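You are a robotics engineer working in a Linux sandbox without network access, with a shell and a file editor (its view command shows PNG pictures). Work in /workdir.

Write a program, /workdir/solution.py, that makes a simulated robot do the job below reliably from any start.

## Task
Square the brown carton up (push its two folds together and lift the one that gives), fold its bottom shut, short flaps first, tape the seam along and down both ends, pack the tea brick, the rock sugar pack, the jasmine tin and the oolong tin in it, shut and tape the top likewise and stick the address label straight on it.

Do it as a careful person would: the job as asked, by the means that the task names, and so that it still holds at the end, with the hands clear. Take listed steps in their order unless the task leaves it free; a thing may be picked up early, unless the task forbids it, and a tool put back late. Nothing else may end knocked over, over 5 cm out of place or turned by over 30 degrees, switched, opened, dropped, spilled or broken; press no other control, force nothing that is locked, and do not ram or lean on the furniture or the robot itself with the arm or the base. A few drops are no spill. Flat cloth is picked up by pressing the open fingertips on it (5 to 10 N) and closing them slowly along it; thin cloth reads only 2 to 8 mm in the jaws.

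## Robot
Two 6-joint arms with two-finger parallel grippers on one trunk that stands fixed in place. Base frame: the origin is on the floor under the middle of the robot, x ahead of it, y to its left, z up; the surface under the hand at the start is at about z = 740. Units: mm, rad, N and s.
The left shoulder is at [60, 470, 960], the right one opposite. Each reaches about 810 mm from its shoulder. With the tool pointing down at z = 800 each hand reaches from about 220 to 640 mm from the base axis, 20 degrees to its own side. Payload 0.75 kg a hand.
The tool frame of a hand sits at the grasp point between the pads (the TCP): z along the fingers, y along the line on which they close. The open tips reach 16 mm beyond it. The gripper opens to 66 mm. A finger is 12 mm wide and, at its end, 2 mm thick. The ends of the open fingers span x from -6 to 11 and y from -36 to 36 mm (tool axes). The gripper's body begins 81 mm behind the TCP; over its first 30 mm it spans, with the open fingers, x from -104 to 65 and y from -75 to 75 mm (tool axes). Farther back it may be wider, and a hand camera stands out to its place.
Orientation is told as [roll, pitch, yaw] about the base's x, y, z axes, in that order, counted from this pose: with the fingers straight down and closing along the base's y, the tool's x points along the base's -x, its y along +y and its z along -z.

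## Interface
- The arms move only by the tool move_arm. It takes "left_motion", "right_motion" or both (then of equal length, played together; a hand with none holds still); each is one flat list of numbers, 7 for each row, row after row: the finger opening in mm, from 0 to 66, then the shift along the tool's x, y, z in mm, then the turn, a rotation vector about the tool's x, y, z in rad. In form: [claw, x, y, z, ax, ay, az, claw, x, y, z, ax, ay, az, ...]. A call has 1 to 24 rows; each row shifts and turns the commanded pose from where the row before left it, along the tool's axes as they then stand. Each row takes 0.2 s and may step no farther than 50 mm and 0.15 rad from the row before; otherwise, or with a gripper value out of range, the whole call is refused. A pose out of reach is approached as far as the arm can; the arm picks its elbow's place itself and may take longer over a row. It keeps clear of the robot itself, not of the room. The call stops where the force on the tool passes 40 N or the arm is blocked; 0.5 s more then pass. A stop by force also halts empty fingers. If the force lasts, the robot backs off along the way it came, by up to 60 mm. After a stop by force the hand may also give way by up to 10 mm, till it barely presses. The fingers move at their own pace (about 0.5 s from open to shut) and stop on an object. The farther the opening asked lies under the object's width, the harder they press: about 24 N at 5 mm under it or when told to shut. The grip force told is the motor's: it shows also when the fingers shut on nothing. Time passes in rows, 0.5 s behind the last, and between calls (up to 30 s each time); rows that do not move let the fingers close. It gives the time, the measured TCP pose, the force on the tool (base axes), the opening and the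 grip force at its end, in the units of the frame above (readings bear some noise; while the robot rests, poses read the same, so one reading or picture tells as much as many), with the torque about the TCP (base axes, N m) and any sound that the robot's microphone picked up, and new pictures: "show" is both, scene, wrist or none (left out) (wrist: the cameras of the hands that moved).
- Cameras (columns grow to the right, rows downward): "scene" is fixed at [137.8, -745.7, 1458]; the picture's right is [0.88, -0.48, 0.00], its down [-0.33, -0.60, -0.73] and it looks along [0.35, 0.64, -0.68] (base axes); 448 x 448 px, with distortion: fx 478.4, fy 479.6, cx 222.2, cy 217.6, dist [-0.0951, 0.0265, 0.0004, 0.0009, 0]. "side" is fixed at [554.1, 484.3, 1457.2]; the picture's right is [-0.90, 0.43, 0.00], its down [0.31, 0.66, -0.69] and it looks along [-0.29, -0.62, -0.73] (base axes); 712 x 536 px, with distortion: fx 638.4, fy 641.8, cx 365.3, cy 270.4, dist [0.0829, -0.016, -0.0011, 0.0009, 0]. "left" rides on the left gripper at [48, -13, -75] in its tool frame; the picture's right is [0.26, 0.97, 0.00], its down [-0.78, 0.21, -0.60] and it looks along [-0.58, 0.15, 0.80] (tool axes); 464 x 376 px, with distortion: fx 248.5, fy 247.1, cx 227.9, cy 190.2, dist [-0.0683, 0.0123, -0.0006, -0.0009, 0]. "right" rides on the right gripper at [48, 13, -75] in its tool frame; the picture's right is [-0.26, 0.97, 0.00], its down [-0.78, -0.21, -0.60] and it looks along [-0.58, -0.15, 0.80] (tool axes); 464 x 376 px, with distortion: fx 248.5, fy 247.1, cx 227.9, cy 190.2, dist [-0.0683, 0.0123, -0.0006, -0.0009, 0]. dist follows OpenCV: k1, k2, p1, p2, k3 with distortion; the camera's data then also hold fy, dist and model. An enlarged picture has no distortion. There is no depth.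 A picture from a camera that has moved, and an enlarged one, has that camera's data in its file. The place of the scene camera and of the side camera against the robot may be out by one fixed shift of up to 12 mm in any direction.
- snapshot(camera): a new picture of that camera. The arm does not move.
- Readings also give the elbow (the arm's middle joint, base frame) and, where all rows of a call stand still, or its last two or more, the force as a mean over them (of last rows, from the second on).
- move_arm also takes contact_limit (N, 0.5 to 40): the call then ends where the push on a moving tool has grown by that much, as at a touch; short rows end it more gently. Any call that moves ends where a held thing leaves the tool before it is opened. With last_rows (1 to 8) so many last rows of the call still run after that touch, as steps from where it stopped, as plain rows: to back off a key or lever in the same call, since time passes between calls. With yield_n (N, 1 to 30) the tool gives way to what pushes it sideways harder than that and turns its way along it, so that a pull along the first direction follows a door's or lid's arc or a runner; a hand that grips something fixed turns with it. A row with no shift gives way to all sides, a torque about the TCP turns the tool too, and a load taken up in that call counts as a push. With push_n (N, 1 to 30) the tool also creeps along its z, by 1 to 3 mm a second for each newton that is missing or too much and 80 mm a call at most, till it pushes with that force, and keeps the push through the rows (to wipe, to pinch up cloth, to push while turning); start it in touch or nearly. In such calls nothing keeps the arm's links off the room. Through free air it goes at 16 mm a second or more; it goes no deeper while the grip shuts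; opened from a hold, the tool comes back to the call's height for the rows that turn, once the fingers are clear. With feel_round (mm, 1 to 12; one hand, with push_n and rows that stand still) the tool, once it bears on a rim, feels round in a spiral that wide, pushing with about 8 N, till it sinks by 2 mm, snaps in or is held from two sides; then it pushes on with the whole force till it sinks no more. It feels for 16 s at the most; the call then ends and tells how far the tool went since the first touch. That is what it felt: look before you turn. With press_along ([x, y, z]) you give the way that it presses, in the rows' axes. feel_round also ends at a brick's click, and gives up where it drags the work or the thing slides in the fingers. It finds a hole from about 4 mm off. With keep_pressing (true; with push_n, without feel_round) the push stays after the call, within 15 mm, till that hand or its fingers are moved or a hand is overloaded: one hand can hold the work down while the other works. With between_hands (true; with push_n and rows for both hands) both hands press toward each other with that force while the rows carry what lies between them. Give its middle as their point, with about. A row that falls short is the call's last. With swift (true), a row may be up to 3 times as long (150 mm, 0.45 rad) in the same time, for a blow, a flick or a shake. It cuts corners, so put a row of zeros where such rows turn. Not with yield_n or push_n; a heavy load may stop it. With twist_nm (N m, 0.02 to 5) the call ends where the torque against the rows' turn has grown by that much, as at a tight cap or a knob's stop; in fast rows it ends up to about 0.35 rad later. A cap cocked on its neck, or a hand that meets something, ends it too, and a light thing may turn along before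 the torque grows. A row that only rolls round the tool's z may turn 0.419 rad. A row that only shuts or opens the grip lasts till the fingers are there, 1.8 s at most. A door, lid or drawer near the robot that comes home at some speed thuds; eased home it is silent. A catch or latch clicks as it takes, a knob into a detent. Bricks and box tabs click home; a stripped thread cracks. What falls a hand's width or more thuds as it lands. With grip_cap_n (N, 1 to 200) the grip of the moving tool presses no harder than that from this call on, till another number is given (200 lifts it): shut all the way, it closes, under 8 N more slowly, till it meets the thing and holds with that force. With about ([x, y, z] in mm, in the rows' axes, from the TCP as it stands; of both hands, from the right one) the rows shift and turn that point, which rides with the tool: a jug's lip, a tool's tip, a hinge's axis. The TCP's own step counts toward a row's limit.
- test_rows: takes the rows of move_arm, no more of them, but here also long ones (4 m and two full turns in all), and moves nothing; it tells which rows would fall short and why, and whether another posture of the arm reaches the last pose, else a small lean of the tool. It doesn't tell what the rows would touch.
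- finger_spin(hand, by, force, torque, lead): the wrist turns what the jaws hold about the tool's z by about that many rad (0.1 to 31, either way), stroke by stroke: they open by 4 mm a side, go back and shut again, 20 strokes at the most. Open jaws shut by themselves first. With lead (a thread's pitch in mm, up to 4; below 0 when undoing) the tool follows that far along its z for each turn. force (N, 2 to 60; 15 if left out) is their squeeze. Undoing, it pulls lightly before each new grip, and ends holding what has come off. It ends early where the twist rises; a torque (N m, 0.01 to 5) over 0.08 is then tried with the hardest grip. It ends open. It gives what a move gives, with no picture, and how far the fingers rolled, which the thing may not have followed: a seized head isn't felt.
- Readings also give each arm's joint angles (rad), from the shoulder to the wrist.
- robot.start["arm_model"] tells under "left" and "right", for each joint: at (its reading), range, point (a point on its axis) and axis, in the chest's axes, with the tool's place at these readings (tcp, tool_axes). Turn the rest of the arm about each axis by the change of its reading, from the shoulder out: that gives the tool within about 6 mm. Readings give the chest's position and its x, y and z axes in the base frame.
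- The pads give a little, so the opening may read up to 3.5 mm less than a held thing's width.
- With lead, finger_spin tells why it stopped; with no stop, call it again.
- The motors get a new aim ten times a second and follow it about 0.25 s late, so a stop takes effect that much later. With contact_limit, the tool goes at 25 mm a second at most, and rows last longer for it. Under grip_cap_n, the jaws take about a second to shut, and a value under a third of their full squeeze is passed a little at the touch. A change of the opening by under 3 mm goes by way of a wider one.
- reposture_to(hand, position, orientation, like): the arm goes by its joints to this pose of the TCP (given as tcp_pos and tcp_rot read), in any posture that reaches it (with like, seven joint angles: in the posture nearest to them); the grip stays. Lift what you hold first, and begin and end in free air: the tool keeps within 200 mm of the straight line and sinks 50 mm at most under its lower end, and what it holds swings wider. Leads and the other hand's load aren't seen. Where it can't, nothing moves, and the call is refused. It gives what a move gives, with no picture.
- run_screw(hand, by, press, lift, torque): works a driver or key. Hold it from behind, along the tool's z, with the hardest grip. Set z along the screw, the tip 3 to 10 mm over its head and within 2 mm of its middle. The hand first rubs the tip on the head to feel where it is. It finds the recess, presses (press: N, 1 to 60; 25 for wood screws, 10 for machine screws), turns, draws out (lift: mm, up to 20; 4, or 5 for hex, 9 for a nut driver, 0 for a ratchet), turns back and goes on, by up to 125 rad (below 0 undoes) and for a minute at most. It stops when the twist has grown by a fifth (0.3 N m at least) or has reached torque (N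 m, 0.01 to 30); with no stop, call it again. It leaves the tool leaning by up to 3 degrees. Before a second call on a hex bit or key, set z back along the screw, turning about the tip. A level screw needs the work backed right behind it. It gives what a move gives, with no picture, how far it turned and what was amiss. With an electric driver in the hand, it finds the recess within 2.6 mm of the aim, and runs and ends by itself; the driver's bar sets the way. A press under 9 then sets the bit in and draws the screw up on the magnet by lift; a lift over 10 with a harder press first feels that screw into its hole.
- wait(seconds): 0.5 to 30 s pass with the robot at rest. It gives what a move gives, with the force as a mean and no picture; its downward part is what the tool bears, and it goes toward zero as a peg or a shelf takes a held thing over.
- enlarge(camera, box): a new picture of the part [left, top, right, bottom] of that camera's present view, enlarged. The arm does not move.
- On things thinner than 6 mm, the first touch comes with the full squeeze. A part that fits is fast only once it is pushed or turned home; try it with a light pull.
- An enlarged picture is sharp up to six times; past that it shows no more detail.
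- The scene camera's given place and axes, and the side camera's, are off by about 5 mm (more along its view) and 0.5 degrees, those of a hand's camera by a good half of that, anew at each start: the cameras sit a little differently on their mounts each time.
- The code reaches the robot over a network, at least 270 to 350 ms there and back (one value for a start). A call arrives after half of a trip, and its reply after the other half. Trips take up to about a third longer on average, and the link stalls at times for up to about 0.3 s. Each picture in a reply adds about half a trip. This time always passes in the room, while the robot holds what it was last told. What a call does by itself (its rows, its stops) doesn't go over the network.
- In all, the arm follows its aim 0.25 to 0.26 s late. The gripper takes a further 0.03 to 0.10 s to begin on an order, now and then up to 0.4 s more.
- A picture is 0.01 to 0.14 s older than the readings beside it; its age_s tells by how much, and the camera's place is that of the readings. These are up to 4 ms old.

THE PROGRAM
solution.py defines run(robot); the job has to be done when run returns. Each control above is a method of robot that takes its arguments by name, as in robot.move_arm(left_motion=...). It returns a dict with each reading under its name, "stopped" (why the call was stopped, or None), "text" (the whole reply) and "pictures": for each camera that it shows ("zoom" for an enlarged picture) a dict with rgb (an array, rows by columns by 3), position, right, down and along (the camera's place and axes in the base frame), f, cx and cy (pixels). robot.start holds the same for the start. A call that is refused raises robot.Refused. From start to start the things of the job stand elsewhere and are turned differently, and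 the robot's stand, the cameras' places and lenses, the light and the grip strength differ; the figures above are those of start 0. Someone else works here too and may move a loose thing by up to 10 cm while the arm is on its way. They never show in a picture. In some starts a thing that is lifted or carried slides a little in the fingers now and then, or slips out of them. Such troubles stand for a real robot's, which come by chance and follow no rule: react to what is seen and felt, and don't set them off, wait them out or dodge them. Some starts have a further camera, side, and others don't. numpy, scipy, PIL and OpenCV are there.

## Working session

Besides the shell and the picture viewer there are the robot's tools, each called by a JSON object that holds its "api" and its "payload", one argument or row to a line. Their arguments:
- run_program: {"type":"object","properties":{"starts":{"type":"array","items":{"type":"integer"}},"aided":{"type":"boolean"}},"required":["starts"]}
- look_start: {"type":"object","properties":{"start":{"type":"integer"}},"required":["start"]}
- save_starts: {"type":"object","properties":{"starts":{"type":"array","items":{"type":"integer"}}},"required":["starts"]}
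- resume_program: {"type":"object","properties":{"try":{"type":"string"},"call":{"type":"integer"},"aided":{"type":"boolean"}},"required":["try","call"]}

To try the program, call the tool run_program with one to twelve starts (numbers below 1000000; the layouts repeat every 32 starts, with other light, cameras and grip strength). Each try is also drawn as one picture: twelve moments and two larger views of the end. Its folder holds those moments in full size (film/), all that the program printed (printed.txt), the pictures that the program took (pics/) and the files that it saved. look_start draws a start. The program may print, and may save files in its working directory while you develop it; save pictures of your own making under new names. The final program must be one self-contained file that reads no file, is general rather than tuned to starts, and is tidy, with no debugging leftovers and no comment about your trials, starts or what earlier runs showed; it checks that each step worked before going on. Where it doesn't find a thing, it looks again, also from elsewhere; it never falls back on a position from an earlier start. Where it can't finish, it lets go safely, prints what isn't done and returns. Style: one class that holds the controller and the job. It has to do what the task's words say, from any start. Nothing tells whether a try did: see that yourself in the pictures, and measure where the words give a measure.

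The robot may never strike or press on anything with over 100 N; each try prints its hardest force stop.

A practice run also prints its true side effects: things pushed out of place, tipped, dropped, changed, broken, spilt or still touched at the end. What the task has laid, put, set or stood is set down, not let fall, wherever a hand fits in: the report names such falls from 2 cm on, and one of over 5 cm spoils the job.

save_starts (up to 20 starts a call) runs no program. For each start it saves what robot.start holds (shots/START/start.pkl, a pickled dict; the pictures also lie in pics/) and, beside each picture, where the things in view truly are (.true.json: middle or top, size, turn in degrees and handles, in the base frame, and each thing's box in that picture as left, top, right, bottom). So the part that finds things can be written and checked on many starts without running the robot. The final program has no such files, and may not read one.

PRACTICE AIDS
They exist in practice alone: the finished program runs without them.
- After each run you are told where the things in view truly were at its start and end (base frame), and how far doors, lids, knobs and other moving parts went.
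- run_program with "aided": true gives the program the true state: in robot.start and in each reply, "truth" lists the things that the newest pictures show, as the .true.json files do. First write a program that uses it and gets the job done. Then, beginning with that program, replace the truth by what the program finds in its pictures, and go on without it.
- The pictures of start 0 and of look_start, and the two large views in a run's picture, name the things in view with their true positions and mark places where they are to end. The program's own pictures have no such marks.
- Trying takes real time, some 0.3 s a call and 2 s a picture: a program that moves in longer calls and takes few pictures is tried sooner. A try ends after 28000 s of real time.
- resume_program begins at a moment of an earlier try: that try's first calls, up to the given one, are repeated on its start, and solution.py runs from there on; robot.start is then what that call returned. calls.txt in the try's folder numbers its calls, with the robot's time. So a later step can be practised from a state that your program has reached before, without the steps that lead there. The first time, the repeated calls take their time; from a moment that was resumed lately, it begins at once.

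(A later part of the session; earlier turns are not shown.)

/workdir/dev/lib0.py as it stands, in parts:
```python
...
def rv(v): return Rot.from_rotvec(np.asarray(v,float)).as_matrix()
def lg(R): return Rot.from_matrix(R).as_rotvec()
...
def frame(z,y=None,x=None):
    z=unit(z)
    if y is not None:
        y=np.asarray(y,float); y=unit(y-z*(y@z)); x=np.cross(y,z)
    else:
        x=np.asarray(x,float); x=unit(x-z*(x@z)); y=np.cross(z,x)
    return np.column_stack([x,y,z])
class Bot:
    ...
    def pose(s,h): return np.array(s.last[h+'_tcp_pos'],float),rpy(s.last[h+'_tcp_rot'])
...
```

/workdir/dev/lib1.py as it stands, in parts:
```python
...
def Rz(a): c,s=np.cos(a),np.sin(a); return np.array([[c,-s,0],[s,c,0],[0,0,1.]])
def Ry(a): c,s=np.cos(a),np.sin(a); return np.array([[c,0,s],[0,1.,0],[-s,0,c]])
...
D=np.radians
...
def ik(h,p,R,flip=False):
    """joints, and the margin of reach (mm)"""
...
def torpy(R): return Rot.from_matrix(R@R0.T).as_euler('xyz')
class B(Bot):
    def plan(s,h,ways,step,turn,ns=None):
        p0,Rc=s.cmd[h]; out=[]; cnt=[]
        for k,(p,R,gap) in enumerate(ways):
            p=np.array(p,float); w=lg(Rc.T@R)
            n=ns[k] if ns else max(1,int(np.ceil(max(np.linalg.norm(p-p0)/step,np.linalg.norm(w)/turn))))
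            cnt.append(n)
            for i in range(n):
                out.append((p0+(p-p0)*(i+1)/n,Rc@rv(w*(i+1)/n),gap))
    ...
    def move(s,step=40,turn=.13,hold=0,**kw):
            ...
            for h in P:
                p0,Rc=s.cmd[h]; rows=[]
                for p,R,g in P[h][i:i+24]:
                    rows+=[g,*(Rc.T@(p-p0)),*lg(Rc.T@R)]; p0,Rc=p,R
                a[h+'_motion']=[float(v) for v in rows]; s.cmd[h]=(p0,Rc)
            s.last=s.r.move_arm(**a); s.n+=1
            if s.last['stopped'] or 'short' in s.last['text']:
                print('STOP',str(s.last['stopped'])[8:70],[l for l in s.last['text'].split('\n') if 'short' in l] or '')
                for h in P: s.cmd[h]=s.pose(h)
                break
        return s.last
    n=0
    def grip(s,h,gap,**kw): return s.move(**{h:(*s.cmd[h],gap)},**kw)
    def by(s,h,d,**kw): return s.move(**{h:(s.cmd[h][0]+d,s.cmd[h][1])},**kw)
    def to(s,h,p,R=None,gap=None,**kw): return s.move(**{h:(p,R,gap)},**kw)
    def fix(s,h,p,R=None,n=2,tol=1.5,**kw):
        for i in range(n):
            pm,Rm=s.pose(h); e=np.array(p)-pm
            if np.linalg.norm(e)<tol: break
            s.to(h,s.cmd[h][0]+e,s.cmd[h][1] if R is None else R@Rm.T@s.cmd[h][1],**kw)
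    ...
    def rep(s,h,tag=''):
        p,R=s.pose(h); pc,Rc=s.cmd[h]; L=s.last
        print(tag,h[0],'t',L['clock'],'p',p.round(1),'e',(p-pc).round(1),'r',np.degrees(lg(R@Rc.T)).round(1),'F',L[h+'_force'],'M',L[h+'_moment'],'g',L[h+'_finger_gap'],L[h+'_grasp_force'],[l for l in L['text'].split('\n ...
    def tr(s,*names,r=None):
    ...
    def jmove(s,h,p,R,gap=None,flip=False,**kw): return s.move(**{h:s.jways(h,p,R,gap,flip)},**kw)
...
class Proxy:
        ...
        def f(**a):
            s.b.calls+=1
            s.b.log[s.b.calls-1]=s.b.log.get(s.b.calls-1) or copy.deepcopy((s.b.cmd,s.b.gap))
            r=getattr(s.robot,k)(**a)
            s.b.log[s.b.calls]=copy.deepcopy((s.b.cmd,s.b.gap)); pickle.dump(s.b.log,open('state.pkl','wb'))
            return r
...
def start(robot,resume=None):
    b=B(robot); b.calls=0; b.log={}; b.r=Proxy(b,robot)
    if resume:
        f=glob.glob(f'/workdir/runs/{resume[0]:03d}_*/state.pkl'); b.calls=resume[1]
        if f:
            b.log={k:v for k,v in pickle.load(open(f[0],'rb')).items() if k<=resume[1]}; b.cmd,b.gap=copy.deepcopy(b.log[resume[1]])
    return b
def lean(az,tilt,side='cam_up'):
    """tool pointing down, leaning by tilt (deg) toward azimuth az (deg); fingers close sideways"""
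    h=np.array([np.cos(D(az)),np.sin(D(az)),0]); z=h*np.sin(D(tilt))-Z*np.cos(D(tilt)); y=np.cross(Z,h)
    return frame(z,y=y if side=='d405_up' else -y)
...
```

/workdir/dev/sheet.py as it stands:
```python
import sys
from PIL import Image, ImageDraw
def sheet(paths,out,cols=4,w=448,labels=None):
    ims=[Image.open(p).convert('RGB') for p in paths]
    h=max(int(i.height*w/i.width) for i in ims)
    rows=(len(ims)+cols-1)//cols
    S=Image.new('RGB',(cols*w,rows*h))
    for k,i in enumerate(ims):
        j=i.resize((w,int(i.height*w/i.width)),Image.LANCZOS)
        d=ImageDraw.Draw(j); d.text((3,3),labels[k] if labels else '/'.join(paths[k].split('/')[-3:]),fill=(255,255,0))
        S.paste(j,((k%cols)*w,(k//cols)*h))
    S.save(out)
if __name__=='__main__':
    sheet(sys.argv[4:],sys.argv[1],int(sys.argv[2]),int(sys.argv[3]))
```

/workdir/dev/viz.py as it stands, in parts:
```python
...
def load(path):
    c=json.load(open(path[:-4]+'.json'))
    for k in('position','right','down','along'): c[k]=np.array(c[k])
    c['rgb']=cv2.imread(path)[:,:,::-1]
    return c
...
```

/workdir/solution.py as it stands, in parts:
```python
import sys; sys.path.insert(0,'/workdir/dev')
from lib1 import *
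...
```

View /workdir/tmp/s.png

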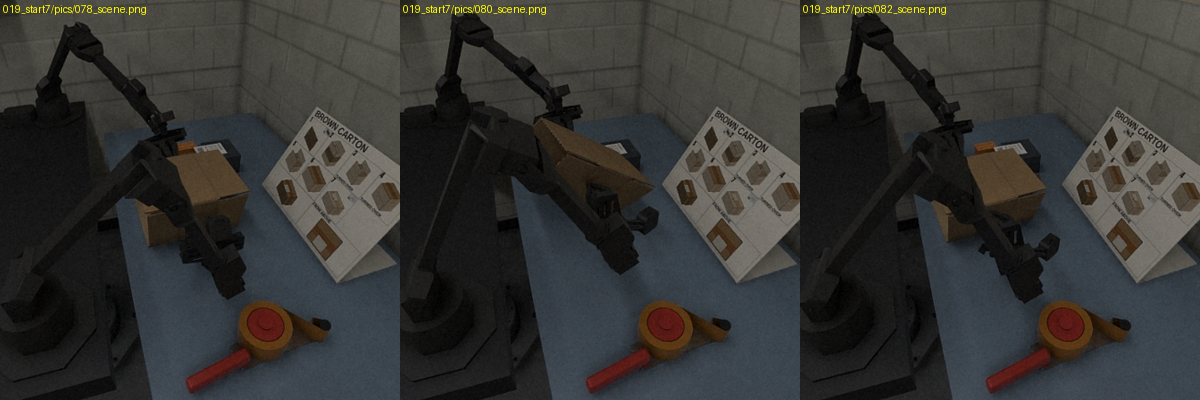

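```bash
cd /workdir
cat > dev/e1.py <<'E'
import sys; sys.path.insert(0,'/workdir/dev')
from lib1 import *
def run(robot):
    b=start(robot,(12,48))
    A=Rz(D(3)); E=np.array([419,-167,740.])+A@[131,0,0]
    R=A@frame([np.cos(D(25)),np.sin(D(25)),0],y=[0,0,-1]); off=A@[-262+18,-12,164.5]
    print(ik('right',E+off,R), R[:,0])
    b.by('right',[-80,-40,60]); b.jmove('right',E+off-R[:,2]*70,R,45); b.fix('right',E+off-R[:,2]*70,n=1); b.by('right',R[:,2]*70,step=15,show='both'); b.grip('right',0); b.rep('right'); b.tr('carton')
    e=A@Y
    for a in(15,30,45,60,75,90):
        Q=rv(e*D(a)); E2=E+A@[-a/90*230,0,0]+Z*4
        b.to('right',E2+Q@off,Q@R,step=15,turn=.08,**({'show':'scene'} if a in(45,90) else {})); b.rep('right',a); b.tr('carton')
    b.by('right',[0,0,-6]); b.grip('right',40); b.by('right',[0,0,60],show='scene'); b.tr('carton')
E
cp dev/e1.py solution.py; python3 -c "
import sys; sys.path.insert(0,'dev')
from lib1 import *
for s in(1,-1):
  for a in(0,45,90):
    Q=Ry(D(a)); print(s,a,ik('right',np.array([550-a/90*230,-167,740])+Q@[-244,-12,164],Q@frame([np.cos(D(25)),np.sin(D(25)),0],y=[0,0,s])))"
```

```text
1 0 (array([ 1.27,  0.46,  2.58, -2.31,  1.5 , -1.65]), np.float64(382.163833292131))
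1 45 (array([ 0.83, -0.19,  2.13, -0.52,  0.38,  2.61]), np.float64(262.9882989935511))
1 90 (array([0.45, 0.41, 1.31, 0.41, 1.24, 1.92]), np.float64(91.56457675419301))
-1 0 (array([ 1.27,  0.46,  2.58, -2.31,  1.5 ,  1.5 ]), np.float64(382.163833292131))
-1 45 (array([ 0.83, -0.19,  2.13, -0.52,  0.38, -0.53]), np.float64(262.9882989935511))
-1 90 (array([ 0.45,  0.41,  1.31,  0.41,  1.24, -1.22]), np.float64(91.56457675419301))
```

{"api": "resume_program", "payload": {
  "try": "012_start7",
  "call": 48,
  "aided": true
}}

```text
start 7: the program ran to its end; ended at 152 s after 15 calls; force stops 0; side effects: none; picture: runs/020_start7/film.png
truly, at the start (base frame, mm): brown carton middle [420.0, -190.0, 742.0], turned -90.0 degrees; tea brick middle [449.0, 41.0, 753.0], turned 155.0 degrees; brown carton inside top [375.0, -190.0, 823.0], turned -90.0 degrees; rock sugar pack middle [527.0, 179.0, 758.0], turned -177.0 degrees; jasmine tin middle [410.0, 151.0, 760.0], turned 84.0 degrees; oolong tin middle [618.0, -65.0, 760.0], turned -180.0 degrees; address label middle [583.0, 60.0, 815.0], turned -90.0 degrees; brown carton front bottom flap middle [329.0, -190.0, 742.0], turned to 0.0 degrees (shut 90.0, open 0.0); brown carton left bottom flap middle [333.0, -160.0, 748.0], turned to 0.0 degrees (shut 90.0, open 0.0); brown carton back bottom flap middle [329.0, -350.0, 751.0], turned to 0.0 degrees (shut 90.0, open 0.0); brown carton left wall middle [420.0, -160.0, 748.0], turned to 2.0 degrees (shut 90.0, open 0.0); brown carton back wall middle [420.0, -350.0, 751.0], turned to 178.0 degrees (shut 90.0, open 0.0); brown carton right bottom flap middle [333.0, -380.0, 745.0], turned to -0.0 degrees (shut 90.0, open 0.0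); brown carton right wall middle [420.0, -380.0, 745.0], turned to 2.0 degrees (shut 90.0, open 0.0); brown carton left top flap middle [507.0, -160.0, 748.0], turned to 0.0 degrees (shut 90.0, open 0.0); brown carton front top flap middle [511.0, -190.0, 742.0], turned to 0.0 degrees (shut 90.0, open 0.0)
truly, at the end (base frame, mm): brown carton middle [419.0, -107.0, 742.0], turned -107.0 degrees; tea brick middle [449.0, 41.0, 753.0], turned 155.0 degrees; rock sugar pack middle [527.0, 179.0, 758.0], turned -177.0 degrees; jasmine tin middle [410.0, 151.0, 760.0], turned 84.0 degrees; oolong tin middle [618.0, -65.0, 760.0], turned -180.0 degrees; address label middle [583.0, 60.0, 815.0], turned -90.0 degrees; brown carton left bottom flap middle [366.0, 20.0, 824.0], turned to 0.3 degrees (shut 90.0, open 0.0); brown carton left wall middle [450.0, -6.0, 824.0], turned to 85.5 degrees (shut 90.0, open 0.0); brown carton back top flap middle [502.0, -146.0, 905.0], turned to 0.1 degrees (shut 90.0, open 0.0); brown carton back wall middle [415.0, -119.0, 905.0], turned to 94.5 degrees (shut 90.0, open 0.0); brown carton back bottom flap middle [328.0, -92.0, 905.0], turned to 0.1 degrees (shut 90.0, open 0.0); brown carton right top flap middle [467.0, -246.0, 823.0], turned to -0.0 degrees (shut 90.0, open 0.0); label feeder middle [616.0, 60.0, 777.0], turned -90.0 degrees; brown carton right wall middle [384.0, -220.0, 823.0], turned to 85.5 degrees (shut 90.0, open 0.0); brown carton front bottom flap middle [331.0, -80.0, 743.0], turned to 1.1 degrees (shut 90.0, open 0.0); brown carton right bottom flap middle [301.0, -193.0, 823.0], turned to 1.5 degrees (shut 90.0, open 0.0)
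truly, parts that move: brown carton front bottom flap turns from 90 (shut) to 0 (open) degrees: 0 at the start, 0 to 1.1 on the way, 1.1 at the end; brown carton left bottom flap turns from 90 (shut) to 0 (open) degrees: 0 at the start, 0 to 0.3 on the way, 0.3 at the end; brown carton back bottom flap turns from 90 (shut) to 0 (open) degrees: 0 at the start, 0 to 0.1 on the way, 0.1 at the end; brown carton left wall turns from 90 (shut) to 0 (open) degrees: 2 at the start, 2 to 97.6 on the way, 85.5 at the end; brown carton back wall turns from 90 (shut) to 0 (open) degrees: 178 at the start, 82.4 to 178 on the way, 94.5 at the end; brown carton right bottom flap turns from 90 (shut) to 0 (open) degrees: -0 at the start, -0 to 1.6 on the way, 1.5 at the end; brown carton right wall turns from 90 (shut) to 0 (open) degrees: 2 at the start, 2 to 97.6 on the way, 85.5 at the end; brown carton left top flap turns from 90 (shut) to 0 (open) degrees: 0 at the start, 0 to 1.2 on the way, 1.2 at the end
(array([ 1.22,  0.45,  2.63, -2.41,  1.52,  1.53]), np.float64(394.5518726144502)) [ 0.47 -0.88  0.  ]
STOP  ["right hand out of reach, approached as far as the arm can: row 10 (row 10: the arm would meet the robot's body; short by 20.0 mm and 0.105 rad)"]
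STOP  ["right hand out of reach, approached as far as the arm can: row 1 (row 1: the arm would meet the robot's body; short by 23.0 mm and 0.0 rad)"]
 r t 137.8 p [ 321.3 -194.3  910.7] e [-4.2 -0.4 -3. ] r [-0.9 -0.1  0.6] F [-0.6, -2.2, 1.5] M [0.02, -0.09, -0.07] g 0.0 25.8 
   carton ([419.0, -108.0, 742.0], -107.0, 0) BW=86 LT=1.2 LW=94 RB=1.5 RW=94
15 r t 139.4 p [ 313.5 -186.   956.9] e [-5.8 -1.8 -9.1] r [-1.3  0.5  0.7] F [-1.3, -0.2, -2.9] M [0.05, -0.03, 0.01] g 0.0 25.5 
   carton ([419.0, -107.0, 742.0], -107.0, 0) BW=94.3 LT=1.2 LW=85.7 RB=1.5 RW=85.7
30 r t 141.2 p [ 338.2 -184.2  997.3] e [ -6.8  -1.3 -11.2] r [-1.7  0.7  0.8] F [-0.5, 0.9, -3.0] M [0.03, 0.01, -0.05] g 0.0 25.7 
   carton ([419.0, -107.0, 742.0], -107.0, 0) BW=94.5 LT=1.2 LW=85.5 RB=1.5 RW=85.5
45 r t 142.9 p [ 372.9 -181.9 1024.8] e [-6.6 -0.8 -8.1] r [-1.   0.4  0.7] F [-3.1, -2.9, -1.4] M [0.08, -0.02, 0.01] g 0.0 25.8 
   carton ([419.0, -107.0, 742.0], -107.0, 0) BW=94.5 FB=1.1 LW=85.5 RB=1.5 RW=85.5
60 r t 144.8 p [ 410.7 -179.5 1029.5] e [-7.1 -0.4 -8.1] r [-1.1  0.5  0.4] F [-3.6, -1.8, -1.5] M [0.0, 0.01, -0.06] g 0.0 25.7 
   carton ([419.0, -107.0, 742.0], -107.0, 0) BW=94.5 FB=1.1 LW=85.5 RB=1.5 RW=85.5
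75 r t 146.4 p [ 447.5 -177.7 1013.7] e [-7.2 -0.6 -8.6] r [-0.9  0.6  0.8] F [-5.0, -1.7, -1.0] M [-0.04, 0.0, -0.07] g 0.0 25.5 
   carton ([419.0, -107.0, 742.0], -107.0, 0) BW=94.5 FB=1.1 LW=85.5 RB=1.5 RW=85.5
90 r t 148.1 p [ 477.4 -175.4  980.9] e [-7.6  0.2 -7.1] r [-1.1  0.6  1.1] F [-6.0, -2.1, -1.1] M [-0.05, -0.08, 0.05] g 0.0 26.0 
   carton ([419.0, -107.0, 742.0], -107.0, 0) BW=94.5 FT=1.2 LW=85.5 RB=1.5 RW=85.5
   carton ([419.0, -107.0, 742.0], -107.0, 0) BW=94.5 FB=1.1 LW=85.5 RB=1.5 RW=85.5
```

```bash
cd /workdir; head -3 runs/020_start7/printed.txt | cut -c1-260; rm tmp/s.png; python3 dev/sheet.py tmp/s.png 4 350 $(ls runs/020_start7/pics/*scene.png | tail -4)
```

```text
(array([ 1.22,  0.45,  2.63, -2.41,  1.52,  1.53]), np.float64(394.5518726144502)) [ 0.47 -0.88  0.  ]
STOP  ["right hand out of reach, approached as far as the arm can: row 10 (row 10: the arm would meet the robot's body; short by 20.0 mm and 0.105 rad)"]
STOP  ["right hand out of reach, approached as far as the arm can: row 1 (row 1: the arm would meet the robot's body; short by 23.0 mm and 0.0 rad)"]
```

View /workdir/tmp/s.png

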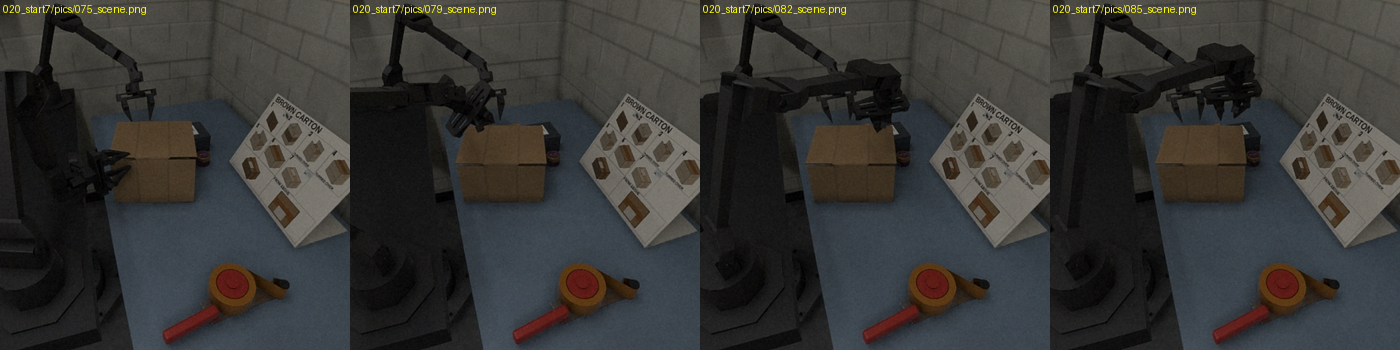

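```bash
cd /workdir
sed -i 's/np.cos(D(25)),np.sin(D(25)),0\]/1,0,0]/; s/off=A@\[-262+18,-12,164.5\]/off=A@[-262+15,-12,164.5]/; s/R\[:,2\]\*70/R[:,2]*55/g; s/b.by(.right.,\[-80,-40,60\])/b.by("right",[-120,0,80])/' dev/e1.py; cp dev/e1.py solution.py
```

```text
(no output)
```

{"api": "resume_program", "payload": {
  "try": "012_start7",
  "call": 48,
  "aided": true
}}

```text
start 7: the program ran to its end; ended at 152 s after 15 calls; force stops 0; side effects: none; picture: runs/021_start7/film.png
truly, at the start (base frame, mm): brown carton middle [420.0, -190.0, 742.0], turned -90.0 degrees; tea brick middle [449.0, 41.0, 753.0], turned 155.0 degrees; brown carton inside top [375.0, -190.0, 823.0], turned -90.0 degrees; rock sugar pack middle [527.0, 179.0, 758.0], turned -177.0 degrees; jasmine tin middle [410.0, 151.0, 760.0], turned 84.0 degrees; oolong tin middle [618.0, -65.0, 760.0], turned -180.0 degrees; address label middle [583.0, 60.0, 815.0], turned -90.0 degrees; brown carton front bottom flap middle [329.0, -190.0, 742.0], turned to 0.0 degrees (shut 90.0, open 0.0); brown carton left bottom flap middle [333.0, -160.0, 748.0], turned to 0.0 degrees (shut 90.0, open 0.0); brown carton back bottom flap middle [329.0, -350.0, 751.0], turned to 0.0 degrees (shut 90.0, open 0.0); brown carton left wall middle [420.0, -160.0, 748.0], turned to 2.0 degrees (shut 90.0, open 0.0); brown carton back wall middle [420.0, -350.0, 751.0], turned to 178.0 degrees (shut 90.0, open 0.0); brown carton right bottom flap middle [333.0, -380.0, 745.0], turned to -0.0 degrees (shut 90.0, open 0.0); brown carton right wall middle [420.0, -380.0, 745.0], turned to 2.0 degrees (shut 90.0, open 0.0); brown carton left top flap middle [507.0, -160.0, 748.0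], turned to 0.0 degrees (shut 90.0, open 0.0); brown carton front top flap middle [511.0, -190.0, 742.0], turned to 0.0 degrees (shut 90.0, open 0.0)
truly, at the end (base frame, mm): brown carton middle [455.0, -117.0, 742.0], turned -98.0 degrees; tea brick middle [449.0, 41.0, 753.0], turned 155.0 degrees; rock sugar pack middle [527.0, 179.0, 758.0], turned -177.0 degrees; jasmine tin middle [410.0, 151.0, 760.0], turned 84.0 degrees; oolong tin middle [623.0, -65.0, 760.0], turned 178.0 degrees; address label middle [583.0, 60.0, 815.0], turned -90.0 degrees; brown carton left bottom flap middle [384.0, 0.0, 824.0], turned to 0.0 degrees (shut 90.0, open 0.0); brown carton left wall middle [471.0, -13.0, 824.0], turned to 85.5 degrees (shut 90.0, open 0.0); brown carton back wall middle [453.0, -129.0, 905.0], turned to 94.5 degrees (shut 90.0, open 0.0); brown carton back top flap middle [544.0, -143.0, 905.0], turned to 0.1 degrees (shut 90.0, open 0.0); brown carton back bottom flap middle [363.0, -116.0, 905.0], turned to 0.6 degrees (shut 90.0, open 0.0); label feeder middle [616.0, 60.0, 777.0], turned -90.0 degrees; brown carton right wall middle [438.0, -234.0, 823.0], turned to 85.5 degrees (shut 90.0, open 0.0); brown carton right top flap middle [524.0, -247.0, 823.0], turned to -0.0 degrees (shut 90.0, open 0.0); brown carton front bottom flap middle [365.0, -104.0, 742.0], turned to 0.9 degrees (shut 90.0, open 0.0); brown carton right bottom flap middle [352.0, -220.0, 823.0], turned to 1.5 degrees (shut 90.0, open 0.0)
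truly, parts that move: brown carton front bottom flap turns from 90 (shut) to 0 (open) degrees: 0 at the start, 0 to 4.1 on the way, 0.9 at the end; brown carton left bottom flap turns from 90 (shut) to 0 (open) degrees: 0 at the start, 0 to 0 on the way, 0 at the end; brown carton back bottom flap turns from 90 (shut) to 0 (open) degrees: 0 at the start, 0 to 3.9 on the way, 0.6 at the end; brown carton left wall turns from 90 (shut) to 0 (open) degrees: 2 at the start, 2 to 105.1 on the way, 85.5 at the end; brown carton back wall turns from 90 (shut) to 0 (open) degrees: 178 at the start, 74.9 to 178 on the way, 94.5 at the end; brown carton right bottom flap turns from 90 (shut) to 0 (open) degrees: -0 at the start, -0 to 1.6 on the way, 1.5 at the end; brown carton right wall turns from 90 (shut) to 0 (open) degrees: 2 at the start, 2 to 105.1 on the way, 85.5 at the end; brown carton left top flap turns from 90 (shut) to 0 (open) degrees: 0 at the start, 0 to 1.2 on the way, 1.2 at the end
(array([ 1.41,  0.51,  2.36, -1.78,  1.51,  1.3 ]), np.float64(322.318033056283)) [ 0.05 -1.    0.  ]
STOP  ["right hand out of reach, approached as far as the arm can: row 6 (row 6: the arm would meet the robot's body; short by 19.0 mm and 0.122 rad)"]
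STOP  ["right hand out of reach, approached as far as the arm can: row 1 (row 1: the arm would meet the robot's body; short by 20.0 mm and 0.0 rad)"]
 r t 137.0 p [ 315.4 -196.8  909. ] e [-4.4  0.5 -0.6] r [-0.7  0.   0.4] F [-0.8, -2.2, 1.9] M [0.07, 0.1, -0.02] g 0.0 26.0 
   carton ([456.0, -119.0, 742.0], -98.0, 0) BB=1.3 BW=81.6 FB=0.9 LT=1.2 LW=98.4 RB=1.5 RW=98.4
15 r t 138.6 p [ 311.1 -183.7  960.9] e [-5.3  0.7 -5.9] r [-1.5 -0.2  0.6] F [-0.4, -0.4, -2.8] M [0.03, -0.05, 0.04] g 0.0 25.8 
   carton ([455.0, -117.0, 742.0], -98.0, 0) BB=0.6 BW=94.1 FB=0.9 LT=1.2 LW=85.9 RB=1.5 RW=85.9
30 r t 140.3 p [ 336.7 -182.7 1001.5] e [-5.7  0.3 -8.5] r [-1.9  0.   0.5] F [-0.3, 1.1, -3.0] M [0.01, -0.04, -0.06] g 0.0 25.6 
   carton ([455.0, -117.0, 742.0], -98.0, 0) BB=0.6 BW=94.5 FB=0.9 LT=1.2 LW=85.5 RB=1.5 RW=85.5
45 r t 142.1 p [ 371.8 -181.1 1029.8] e [-5.5  0.1 -5.2] r [-1.1  0.1  0.3] F [-1.8, -3.2, -0.8] M [0.05, -0.04, -0.03] g 0.0 25.5 
   carton ([455.0, -117.0, 742.0], -98.0, 0) BB=0.6 BW=94.5 FB=0.9 LT=1.2 LW=85.5 RB=1.5 RW=85.5
60 r t 143.9 p [ 409.8 -177.7 1035. ] e [-6.5  1.5 -5.2] r [-1.2  0.3  0.2] F [-3.4, -2.3, -1.9] M [0.02, -0.02, -0.04] g 0.0 25.2 
   carton ([455.0, -117.0, 742.0], -98.0, 0) BB=0.6 BW=94.5 FB=0.9 LT=1.2 LW=85.5 RB=1.5 RW=85.5
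75 r t 145.6 p [ 447.6 -175.7 1019.9] e [-6.3  1.5 -5.3] r [-1.1  0.6  0.3] F [-4.8, -3.2, -2.4] M [-0.01, -0.03, -0.07] g 0.0 25.2 
   carton ([455.0, -117.0, 742.0], -98.0, 0) BB=0.6 BW=94.5 LT=1.2 LW=85.5 RB=1.5 RW=85.5
90 r t 147.3 p [ 478.1 -174.1  986.7] e [-6.9  1.5 -4.3] r [-1.1  0.5  0.1] F [-6.7, -3.5, -1.7] M [-0.03, -0.04, -0.07] g 0.0 26.0 
   carton ([455.0, -117.0, 742.0], -98.0, 0) BB=0.6 BW=94.5 LT=1.2 LW=85.5 RB=1.5 RW=85.5
   carton ([455.0, -117.0, 742.0], -98.0, 0) BB=0.6 BW=94.5 FB=0.9 LT=1.2 LW=85.5 RW=85.5
```

```bash
cd /workdir; head -3 runs/021_start7/printed.txt | cut -c1-260; rm tmp/s.png; python3 dev/sheet.py tmp/s.png 4 350 $(ls runs/021_start7/pics/*scene.png | tail -4)
```

```text
(array([ 1.41,  0.51,  2.36, -1.78,  1.51,  1.3 ]), np.float64(322.318033056283)) [ 0.05 -1.    0.  ]
STOP  ["right hand out of reach, approached as far as the arm can: row 6 (row 6: the arm would meet the robot's body; short by 19.0 mm and 0.122 rad)"]
STOP  ["right hand out of reach, approached as far as the arm can: row 1 (row 1: the arm would meet the robot's body; short by 20.0 mm and 0.0 rad)"]
```

View /workdir/tmp/s.png

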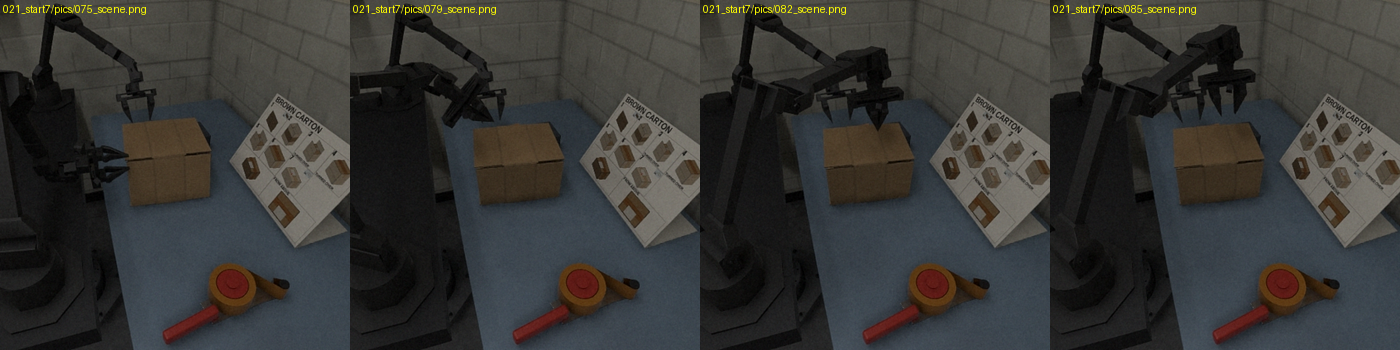

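```bash
cd /workdir; cat > dev/e1.py <<'E'
import sys; sys.path.insert(0,'/workdir/dev')
from lib1 import *
import re
def run(robot):
    b=start(robot)
    b.by('left',[0,200,50])
    def scan(tag,R,p0,d,n=22):
        pc,Rc=b.cmd['right']; rows=[0,*(Rc.T@(np.array(p0)-pc)),*lg(Rc.T@R)]+[0,*(R.T@np.array(d)),0,0,0]*n
        t=robot.test_rows(right_motion=[float(v) for v in rows])['text']
        m=re.search(r'row (\d+)[^\n]{0,90}',t)
        if tag=='show': print(t[:700])
        print(tag,p0,(np.array(p0)+np.array(d)*(int(m.group(1))-1),m.group(0)[:60]) if m else 'free')
    RV=frame([1,0,0],y=[0,0,-1])
    b.jmove('right',[450,-200,1000],RV)
    scan('show',RV,[420,-170,900],[-10,0,0])
    for z in(860,920,940,960): scan('railV',RV,[420,-170,z],[-10,0,0])
    for x in(200,250,300): scan('railV down',RV,[x,-170,1000],[0,0,-8])
    for z in(905,960,1020):
        scan('railV -y',RV,[330,-170,z],[0,-12,0])
    RH=lean(0,90,'d405_up')
    b.jmove('right',[450,-200,1000],RH)
    for x in(200,260,330): scan('railH down',RH,[x,-170,1000],[0,0,-8])
    for z in(800,840): scan('railH',RH,[480,-170,z],[-10,0,0])
    scan('railH +y',RH,[300,-170,1000],[0,15,0])
    RY=lean(90,90,'d405_up')
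    b.jmove('right',[400,-150,1000],RY)
    for z in(880,940,1000): scan('toolY',RY,[350,-100,z],[-12,0,0])
    RD=lean(0,0,'d405_up')
    b.jmove('right',[400,-150,950],RD)
    for z in(760,800): scan('down',RD,[350,-150,z],[-10,0,0])
    b.jmove('left',[380,100,950],RD)
    scan('toward left',RD,[380,-150,950],[0,8,0])
E
cp dev/e1.py solution.py
```

```text
(no output)
```

{"api": "run_program", "payload": {
  "starts": [7],
  "aided": true
}}

```text
start 7: the program ran to its end; ended at 40 s after 31 calls; force stops 0; side effects: none; picture: runs/022_start7/film.png
truly, at the start (base frame, mm): brown carton middle [420.0, -190.0, 742.0], turned -90.0 degrees; tea brick middle [449.0, 41.0, 753.0], turned 155.0 degrees; brown carton inside top [375.0, -190.0, 823.0], turned -90.0 degrees; rock sugar pack middle [527.0, 179.0, 758.0], turned -177.0 degrees; jasmine tin middle [410.0, 151.0, 760.0], turned 84.0 degrees; oolong tin middle [618.0, -65.0, 760.0], turned -180.0 degrees; address label middle [583.0, 60.0, 815.0], turned -90.0 degrees; brown carton front bottom flap middle [329.0, -190.0, 742.0], turned to 0.0 degrees (shut 90.0, open 0.0); brown carton left bottom flap middle [333.0, -160.0, 748.0], turned to 0.0 degrees (shut 90.0, open 0.0); brown carton back bottom flap middle [329.0, -350.0, 751.0], turned to 0.0 degrees (shut 90.0, open 0.0); brown carton left wall middle [420.0, -160.0, 748.0], turned to 2.0 degrees (shut 90.0, open 0.0); brown carton back wall middle [420.0, -350.0, 751.0], turned to 178.0 degrees (shut 90.0, open 0.0); brown carton right bottom flap middle [333.0, -380.0, 745.0], turned to -0.0 degrees (shut 90.0, open 0.0); brown carton right wall middle [420.0, -380.0, 745.0], turned to 2.0 degrees (shut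 90.0, open 0.0); brown carton left top flap middle [507.0, -160.0, 748.0], turned to 0.0 degrees (shut 90.0, open 0.0); brown carton front top flap middle [511.0, -190.0, 742.0], turned to 0.0 degrees (shut 90.0, open 0.0)
truly, at the end (base frame, mm): brown carton middle [420.0, -190.0, 742.0], turned -90.0 degrees; tea brick middle [449.0, 41.0, 753.0], turned 155.0 degrees; brown carton inside top [375.0, -190.0, 823.0], turned -90.0 degrees; rock sugar pack middle [527.0, 179.0, 758.0], turned -177.0 degrees; jasmine tin middle [410.0, 151.0, 760.0], turned 84.0 degrees; oolong tin middle [618.0, -65.0, 760.0], turned -180.0 degrees; address label middle [583.0, 60.0, 815.0], turned -90.0 degrees; brown carton left wall middle [420.0, -160.0, 748.0], turned to 2.0 degrees (shut 90.0, open 0.0); brown carton left bottom flap middle [333.0, -160.0, 748.0], turned to 0.0 degrees (shut 90.0, open 0.0); brown carton front bottom flap middle [329.0, -190.0, 742.0], turned to 0.0 degrees (shut 90.0, open 0.0); brown carton left top flap middle [507.0, -160.0, 748.0], turned to 0.0 degrees (shut 90.0, open 0.0); brown carton front top flap middle [511.0, -190.0, 742.0], turned to 0.0 degrees (shut 90.0, open 0.0); brown carton back wall middle [420.0, -350.0, 751.0], turned to 178.0 degrees (shut 90.0, open 0.0); brown carton back bottom flap middle [329.0, -350.0, 751.0], turned to 0.0 degrees (shut 90.0, open 0.0); label feeder middle [616.0, 60.0, 777.0], turned -90.0 degrees; brown carton back top flap middle [511.0, -350.0, 751.0], turned to 0.0 degrees (shut 90.0, open 0.0)
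truly, parts that move: brown carton front bottom flap turns from 90 (shut) to 0 (open) degrees: 0 at the start, 0 to 0 on the way, 0 at the end; brown carton left bottom flap turns from 90 (shut) to 0 (open) degrees: 0 at the start, 0 to 0 on the way, 0 at the end; brown carton back bottom flap turns from 90 (shut) to 0 (open) degrees: 0 at the start, 0 to 0 on the way, 0 at the end; brown carton left wall turns from 90 (shut) to 0 (open) degrees: 2 at the start, 2 to 2 on the way, 2 at the end; brown carton back wall turns from 90 (shut) to 0 (open) degrees: 178 at the start, 178 to 178 on the way, 178 at the end; brown carton right bottom flap turns from 90 (shut) to 0 (open) degrees: -0 at the start, -0 to -0 on the way, -0 at the end; brown carton right wall turns from 90 (shut) to 0 (open) degrees: 2 at the start, 2 to 2 on the way, 2 at the end; brown carton left top flap turns from 90 (shut) to 0 (open) degrees: 0 at the start, 0 to 0 on the way, 0 at the end
rt: row 17, 18, 19, 20, 21, 22, 23 (row 17: the arm would meet the robot's body; short by 12.0 mm and 0.0 rad; no clear posture reaches the last pose from here; it does with the tool turned by [0.0, 0.192, -0.175] rad about the base axes)
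show [420, -170, 900] (array([ 260, -170,  900]), 'row 17, 18, 19, 20, 21, 22, 23 (row 17: the arm would meet t')
railV [420, -170, 860] (array([ 340, -170,  860]), 'row 9, 10, 11, 12, 13, 14, 15, 16, 17, 18, 19, 20, 21, 22, 2')
railV [420, -170, 920] free
railV [420, -170, 940] free
railV [420, -170, 960] free
railV down [200, -170, 1000] (array([ 200, -170,  904]), 'row 13, 14, 15, 16, 17, 18, 19, 20, 21, 22, 23 (row 13: the ')
railV down [250, -170, 1000] (array([ 250, -170,  904]), 'row 13, 14, 15, 16, 17, 18, 19, 20, 21, 22, 23 (row 13: the ')
railV down [300, -170, 1000] (array([ 300, -170,  864]), 'row 18, 19, 20, 21, 22, 23 (row 18: the arm would meet the r')
railV -y [330, -170, 905] (array([ 330, -374,  905]), 'row 18, 19, 20, 21, 22, 23 (row 18: the arm would meet the r')
railV -y [330, -170, 960] (array([ 330, -422,  960]), "row 22, 23 (row 22: the arm would meet the robot's body; sho")
railV -y [330, -170, 1020] free
railH down [200, -170, 1000] (array([ 200, -170,  888]), 'row 15, 16, 17, 18, 19, 20, 21, 22, 23 (row 15: the arm woul')
railH down [260, -170, 1000] (array([ 260, -170,  880]), 'row 16, 17, 18, 19, 20, 21, 22, 23 (row 16: the arm would me')
railH down [330, -170, 1000] (array([ 330, -170,  864]), 'row 18, 19, 20, 21, 22, 23 (row 18: the arm would meet the r')
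railH [480, -170, 800] (array([ 390, -170,  800]), 'row 10, 11, 12, 13, 14, 15, 16, 17, 18, 19, 20, 21, 22, 23 (')
railH [480, -170, 840] (array([ 380, -170,  840]), 'row 11, 12, 13, 14, 15, 16, 17, 18, 19, 20, 21, 22, 23 (row ')
railH +y [300, -170, 1000] (array([ 300,  145, 1000]), 'row 22, 23 (row 22: joint 2 at its end (1 is at the shoulder')
toolY [350, -100, 880] (array([ 218, -100,  880]), 'row 12, 13, 14, 15, 16, 17, 18, 19, 20, 21, 22, 23 (row 12: ')
toolY [350, -100, 940] (array([ 122, -100,  940]), 'row 20, 21, 22, 23 (row 20: joint 6 at its end (1 is at the ')
toolY [350, -100, 1000] free
down [350, -150, 760] (array([ 220, -150,  760]), 'row 14, 15, 16, 17, 18, 19, 20, 21, 22, 23 (row 14: the arm ')
down [350, -150, 800] (array([ 180, -150,  800]), 'row 18, 19, 20, 21, 22, 23 (row 18: the arm would meet the r')
toward left [380, -150, 950] (array([380,  10, 950]), 'row 21, 22, 23 (row 21: the arm is stretched; short by 6.0 m')
```

```bash
cd /workdir; head -12 runs/022_start7/printed.txt | cut -c1-500
```

```text
right hand would fall short: row 17, 18, 19, 20, 21, 22, 23 (row 17: the arm would meet the robot's body; short by 12.0 mm and 0.0 rad; no clear posture reaches the last pose from here; it does with the tool turned by [0.0, 0.192, -0.175] rad about the base axes)
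show [420, -170, 900] (array([ 260, -170,  900]), 'row 17, 18, 19, 20, 21, 22, 23 (row 17: the arm would meet t')
railV [420, -170, 860] (array([ 340, -170,  860]), 'row 9, 10, 11, 12, 13, 14, 15, 16, 17, 18, 19, 20, 21, 22, 2')
railV [420, -170, 920] free
railV [420, -170, 940] free
railV [420, -170, 960] free
railV down [200, -170, 1000] (array([ 200, -170,  904]), 'row 13, 14, 15, 16, 17, 18, 19, 20, 21, 22, 23 (row 13: the ')
railV down [250, -170, 1000] (array([ 250, -170,  904]), 'row 13, 14, 15, 16, 17, 18, 19, 20, 21, 22, 23 (row 13: the ')
railV down [300, -170, 1000] (array([ 300, -170,  864]), 'row 18, 19, 20, 21, 22, 23 (row 18: the arm would meet the r')
railV -y [330, -170, 905] (array([ 330, -374,  905]), 'row 18, 19, 20, 21, 22, 23 (row 18: the arm would meet the r')
railV -y [330, -170, 960] (array([ 330, -422,  960]), "row 22, 23 (row 22: the arm would meet the robot's body; sho")
railV -y [330, -170, 1020] free
```

```bash
cd /workdir
python3 - <<'E'
s=open('dev/lib1.py').read()
s=s.replace("""                for h in P: s.cmd[h]=s.pose(h)
                break""","""                for h in P: s.cmd[h]=s.pose(h)
                if s.strict: s.r.snapshot(camera='scene'); raise Halt()
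                break""").replace("    n=0\n","    n=0; strict=True\n").replace("class B(Bot):","class Halt(Exception): pass\nclass B(Bot):")
s+='''
def guarded(f):
    def run(robot):
        try: f(robot)
        except Halt: print('HALT')
    return run
'''
open('dev/lib1.py','w').write(s)
E
cat > dev/e1.py <<'E'
import sys; sys.path.insert(0,'/workdir/dev')
from lib1 import *
@guarded
def run(robot):
    b=start(robot,(12,48))
    A=Rz(D(3)); E=np.array([419,-167,740.])+A@[131,0,0]
    R=A@Ry(D(10))@frame([1,0,0],y=[0,0,-1]); off=A@[-262+15,-12,166]
    b.by("right",[-120,0,80]); b.jmove('right',E+off-R[:,2]*55,R,55); b.fix('right',E+off-R[:,2]*55,n=1); b.by('right',R[:,2]*55,step=15,show='both'); b.grip('right',0); b.rep('right'); b.tr('carton')
    e=A@Y
    for a in(15,30,45,60,75,90):
        Q=rv(e*D(a)); E2=E+A@[-a/90*230,0,0]+Z*8
        b.to('right',E2+Q@off,rv(e*D(a*8/9))@R,step=15,turn=.08,**({'show':'scene'} if a in(45,90) else {})); b.rep('right',a); b.tr('carton')
    b.by('right',[0,0,-8]); b.grip('right',40); b.by('right',[0,0,60],show='scene'); b.tr('carton')
E
cp dev/e1.py solution.py
```

```text
(no output)
```

{"api": "resume_program", "payload": {
  "try": "012_start7",
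  "call": 48,
  "aided": true
}}

```text
start 7: the program ran to its end; ended at 152 s after 15 calls; force stops 0; side effects: none; picture: runs/023_start7/film.png
truly, at the start (base frame, mm): brown carton middle [420.0, -190.0, 742.0], turned -90.0 degrees; tea brick middle [449.0, 41.0, 753.0], turned 155.0 degrees; brown carton inside top [375.0, -190.0, 823.0], turned -90.0 degrees; rock sugar pack middle [527.0, 179.0, 758.0], turned -177.0 degrees; jasmine tin middle [410.0, 151.0, 760.0], turned 84.0 degrees; oolong tin middle [618.0, -65.0, 760.0], turned -180.0 degrees; address label middle [583.0, 60.0, 815.0], turned -90.0 degrees; brown carton front bottom flap middle [329.0, -190.0, 742.0], turned to 0.0 degrees (shut 90.0, open 0.0); brown carton left bottom flap middle [333.0, -160.0, 748.0], turned to 0.0 degrees (shut 90.0, open 0.0); brown carton back bottom flap middle [329.0, -350.0, 751.0], turned to 0.0 degrees (shut 90.0, open 0.0); brown carton left wall middle [420.0, -160.0, 748.0], turned to 2.0 degrees (shut 90.0, open 0.0); brown carton back wall middle [420.0, -350.0, 751.0], turned to 178.0 degrees (shut 90.0, open 0.0); brown carton right bottom flap middle [333.0, -380.0, 745.0], turned to -0.0 degrees (shut 90.0, open 0.0); brown carton right wall middle [420.0, -380.0, 745.0], turned to 2.0 degrees (shut 90.0, open 0.0); brown carton left top flap middle [507.0, -160.0, 748.0], turned to 0.0 degrees (shut 90.0, open 0.0); brown carton front top flap middle [511.0, -190.0, 742.0], turned to 0.0 degrees (shut 90.0, open 0.0)
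truly, at the end (base frame, mm): brown carton middle [322.0, -207.0, 871.0], turned -88.0 degrees; tea brick middle [449.0, 41.0, 753.0], turned 155.0 degrees; brown carton inside top [403.0, -204.0, 916.0], turned -88.0 degrees; rock sugar pack middle [527.0, 179.0, 758.0], turned -177.0 degrees; jasmine tin middle [410.0, 151.0, 760.0], turned 84.0 degrees; oolong tin middle [618.0, -65.0, 760.0], turned -180.0 degrees; address label middle [583.0, 60.0, 815.0], turned -90.0 degrees; brown carton back bottom flap middle [484.0, -218.0, 963.0], turned to 1.1 degrees (shut 90.0, open 0.0); brown carton left bottom flap middle [399.0, -101.0, 959.0], turned to 0.0 degrees (shut 90.0, open 0.0); brown carton back wall middle [485.0, -218.0, 871.0], turned to 96.0 degrees (shut 90.0, open 0.0); brown carton front bottom flap middle [323.0, -207.0, 963.0], turned to 1.2 degrees (shut 90.0, open 0.0); brown carton right bottom flap middle [408.0, -323.0, 959.0], turned to 1.1 degrees (shut 90.0, open 0.0); brown carton left wall middle [399.0, -101.0, 871.0], turned to 84.0 degrees (shut 90.0, open 0.0); brown carton left top flap middle [399.0, -101.0, 784.0], turned to 1.1 degrees (shut 90.0, open 0.0); label feeder middle [616.0, 60.0, 777.0], turned -90.0 degrees; brown carton right wall middle [408.0, -324.0, 871.0], turned to 84.0 degrees (shut 90.0, open 0.0)
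truly, parts that move: brown carton front bottom flap turns from 90 (shut) to 0 (open) degrees: 0 at the start, 0 to 2.1 on the way, 1.2 at the end; brown carton left bottom flap turns from 90 (shut) to 0 (open) degrees: 0 at the start, 0 to 0 on the way, 0 at the end; brown carton back bottom flap turns from 90 (shut) to 0 (open) degrees: 0 at the start, -6.9 to 3.1 on the way, 1.1 at the end; brown carton left wall turns from 90 (shut) to 0 (open) degrees: 2 at the start, 2 to 105.8 on the way, 84 at the end; brown carton back wall turns from 90 (shut) to 0 (open) degrees: 178 at the start, 74.2 to 178 on the way, 96 at the end; brown carton right bottom flap turns from 90 (shut) to 0 (open) degrees: -0 at the start, -0 to 1.5 on the way, 1.1 at the end; brown carton right wall turns from 90 (shut) to 0 (open) degrees: 2 at the start, 2 to 105.8 on the way, 84 at the end; brown carton left top flap turns from 90 (shut) to 0 (open) degrees: 0 at the start, 0 to 1.2 on the way, 1.1 at the end
 r t 137.1 p [ 302.1 -184.1  911.3] e [2.7 3.4 6.6] r [ 0.2 -1.4  0.2] F [-1.3, -2.0, 5.9] M [0.0, -0.38, -0.05] g 3.2 32.9 
   carton ([395.0, -165.0, 742.0], -102.0, 0) BB=-3.6 BW=94 FB=1.2 LT=1.2 LW=86 RB=1.5 RW=86
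15 r t 138.9 p [ 317.6 -184.4  967.9] e [ 0.8 -0.  -4.4] r [-0.7 -0.3  0.1] F [-0.5, -0.3, -1.7] M [0.12, -0.29, -0.04] g 2.6 33.2 
   carton ([368.0, -162.0, 779.0], -101.0, 15) BB=-6.9 BW=97.6 FB=1.2 LT=1.2 LW=82.4 RB=1.5 RW=82.4
30 r t 140.7 p [ 343.7 -183.2 1009.1] e [ 0.5 -0.2 -6.2] r [-1.  -0.3 -0. ] F [-0.2, 0.2, -3.0] M [0.04, -0.21, -0.09] g 2.6 32.8 
   carton ([348.0, -162.0, 815.0], -99.0, 29) BB=-5.6 BW=98.6 FB=1.2 LT=1.2 LW=81.4 RB=1.5 RW=81.4
45 r t 142.2 p [ 378.3 -182.1 1037.8] e [-0.1 -1.  -2.2] r [-0.2 -0.  -0. ] F [-2.4, -3.2, -2.9] M [0.01, -0.03, -0.05] g 2.6 32.9 
   carton ([328.0, -160.0, 852.0], -97.0, 46) BB=-2.2 BW=99.1 FB=1.2 LT=1.2 LW=80.9 RB=1.5 RW=80.9
60 r t 143.8 p [ 417.6 -179.3 1044.2] e [ 0.  -0.2 -0.7] r [ 0.  -0.1 -0.1] F [-3.1, -2.8, -2.1] M [0.03, -0.1, -0.07] g 2.6 32.7 
   carton ([333.0, -158.0, 870.0], -95.0, 58) BB=-3.5 BW=100.1 FB=1.2 LT=1.2 LW=79.9 RB=1.5 RW=79.9
75 r t 145.3 p [ 456.  -178.1 1030.9] e [ 0.7 -1.   1.4] r [ 0.1 -0.6 -0.5] F [-4.4, -3.0, -2.0] M [0.13, -0.08, -0.12] g 2.6 32.3 
   carton ([330.0, -157.0, 886.0], -93.0, 73) BB=-0.8 BW=99.1 FB=1.2 LT=1.1 LW=80.9 RB=1.5 RW=80.9
90 r t 147.0 p [ 486.7 -174.6  995.2] e [0.2 0.9 0.2] r [-0.1 -0.3 -0.3] F [-6.2, -4.5, -2.3] M [0.08, -0.05, -0.09] g 2.6 33.0 
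   carton ([324.0, -160.0, 895.0], -88.0, 91) BB=2.1 BW=97.4 FB=1.2 LT=1.1 LW=82.6 RB=1.5 RW=82.6
   carton ([322.0, -207.0, 871.0], -88.0, 90) BB=1.1 BW=96 FB=1.2 LT=1.1 LW=84 RB=1.1 RW=84
```

```bash
cd /workdir; rm tmp/s.png; python3 dev/sheet.py tmp/s.png 4 350 $(ls runs/023_start7/pics/*scene.png | tail -4)
```

```text
(no output)
```

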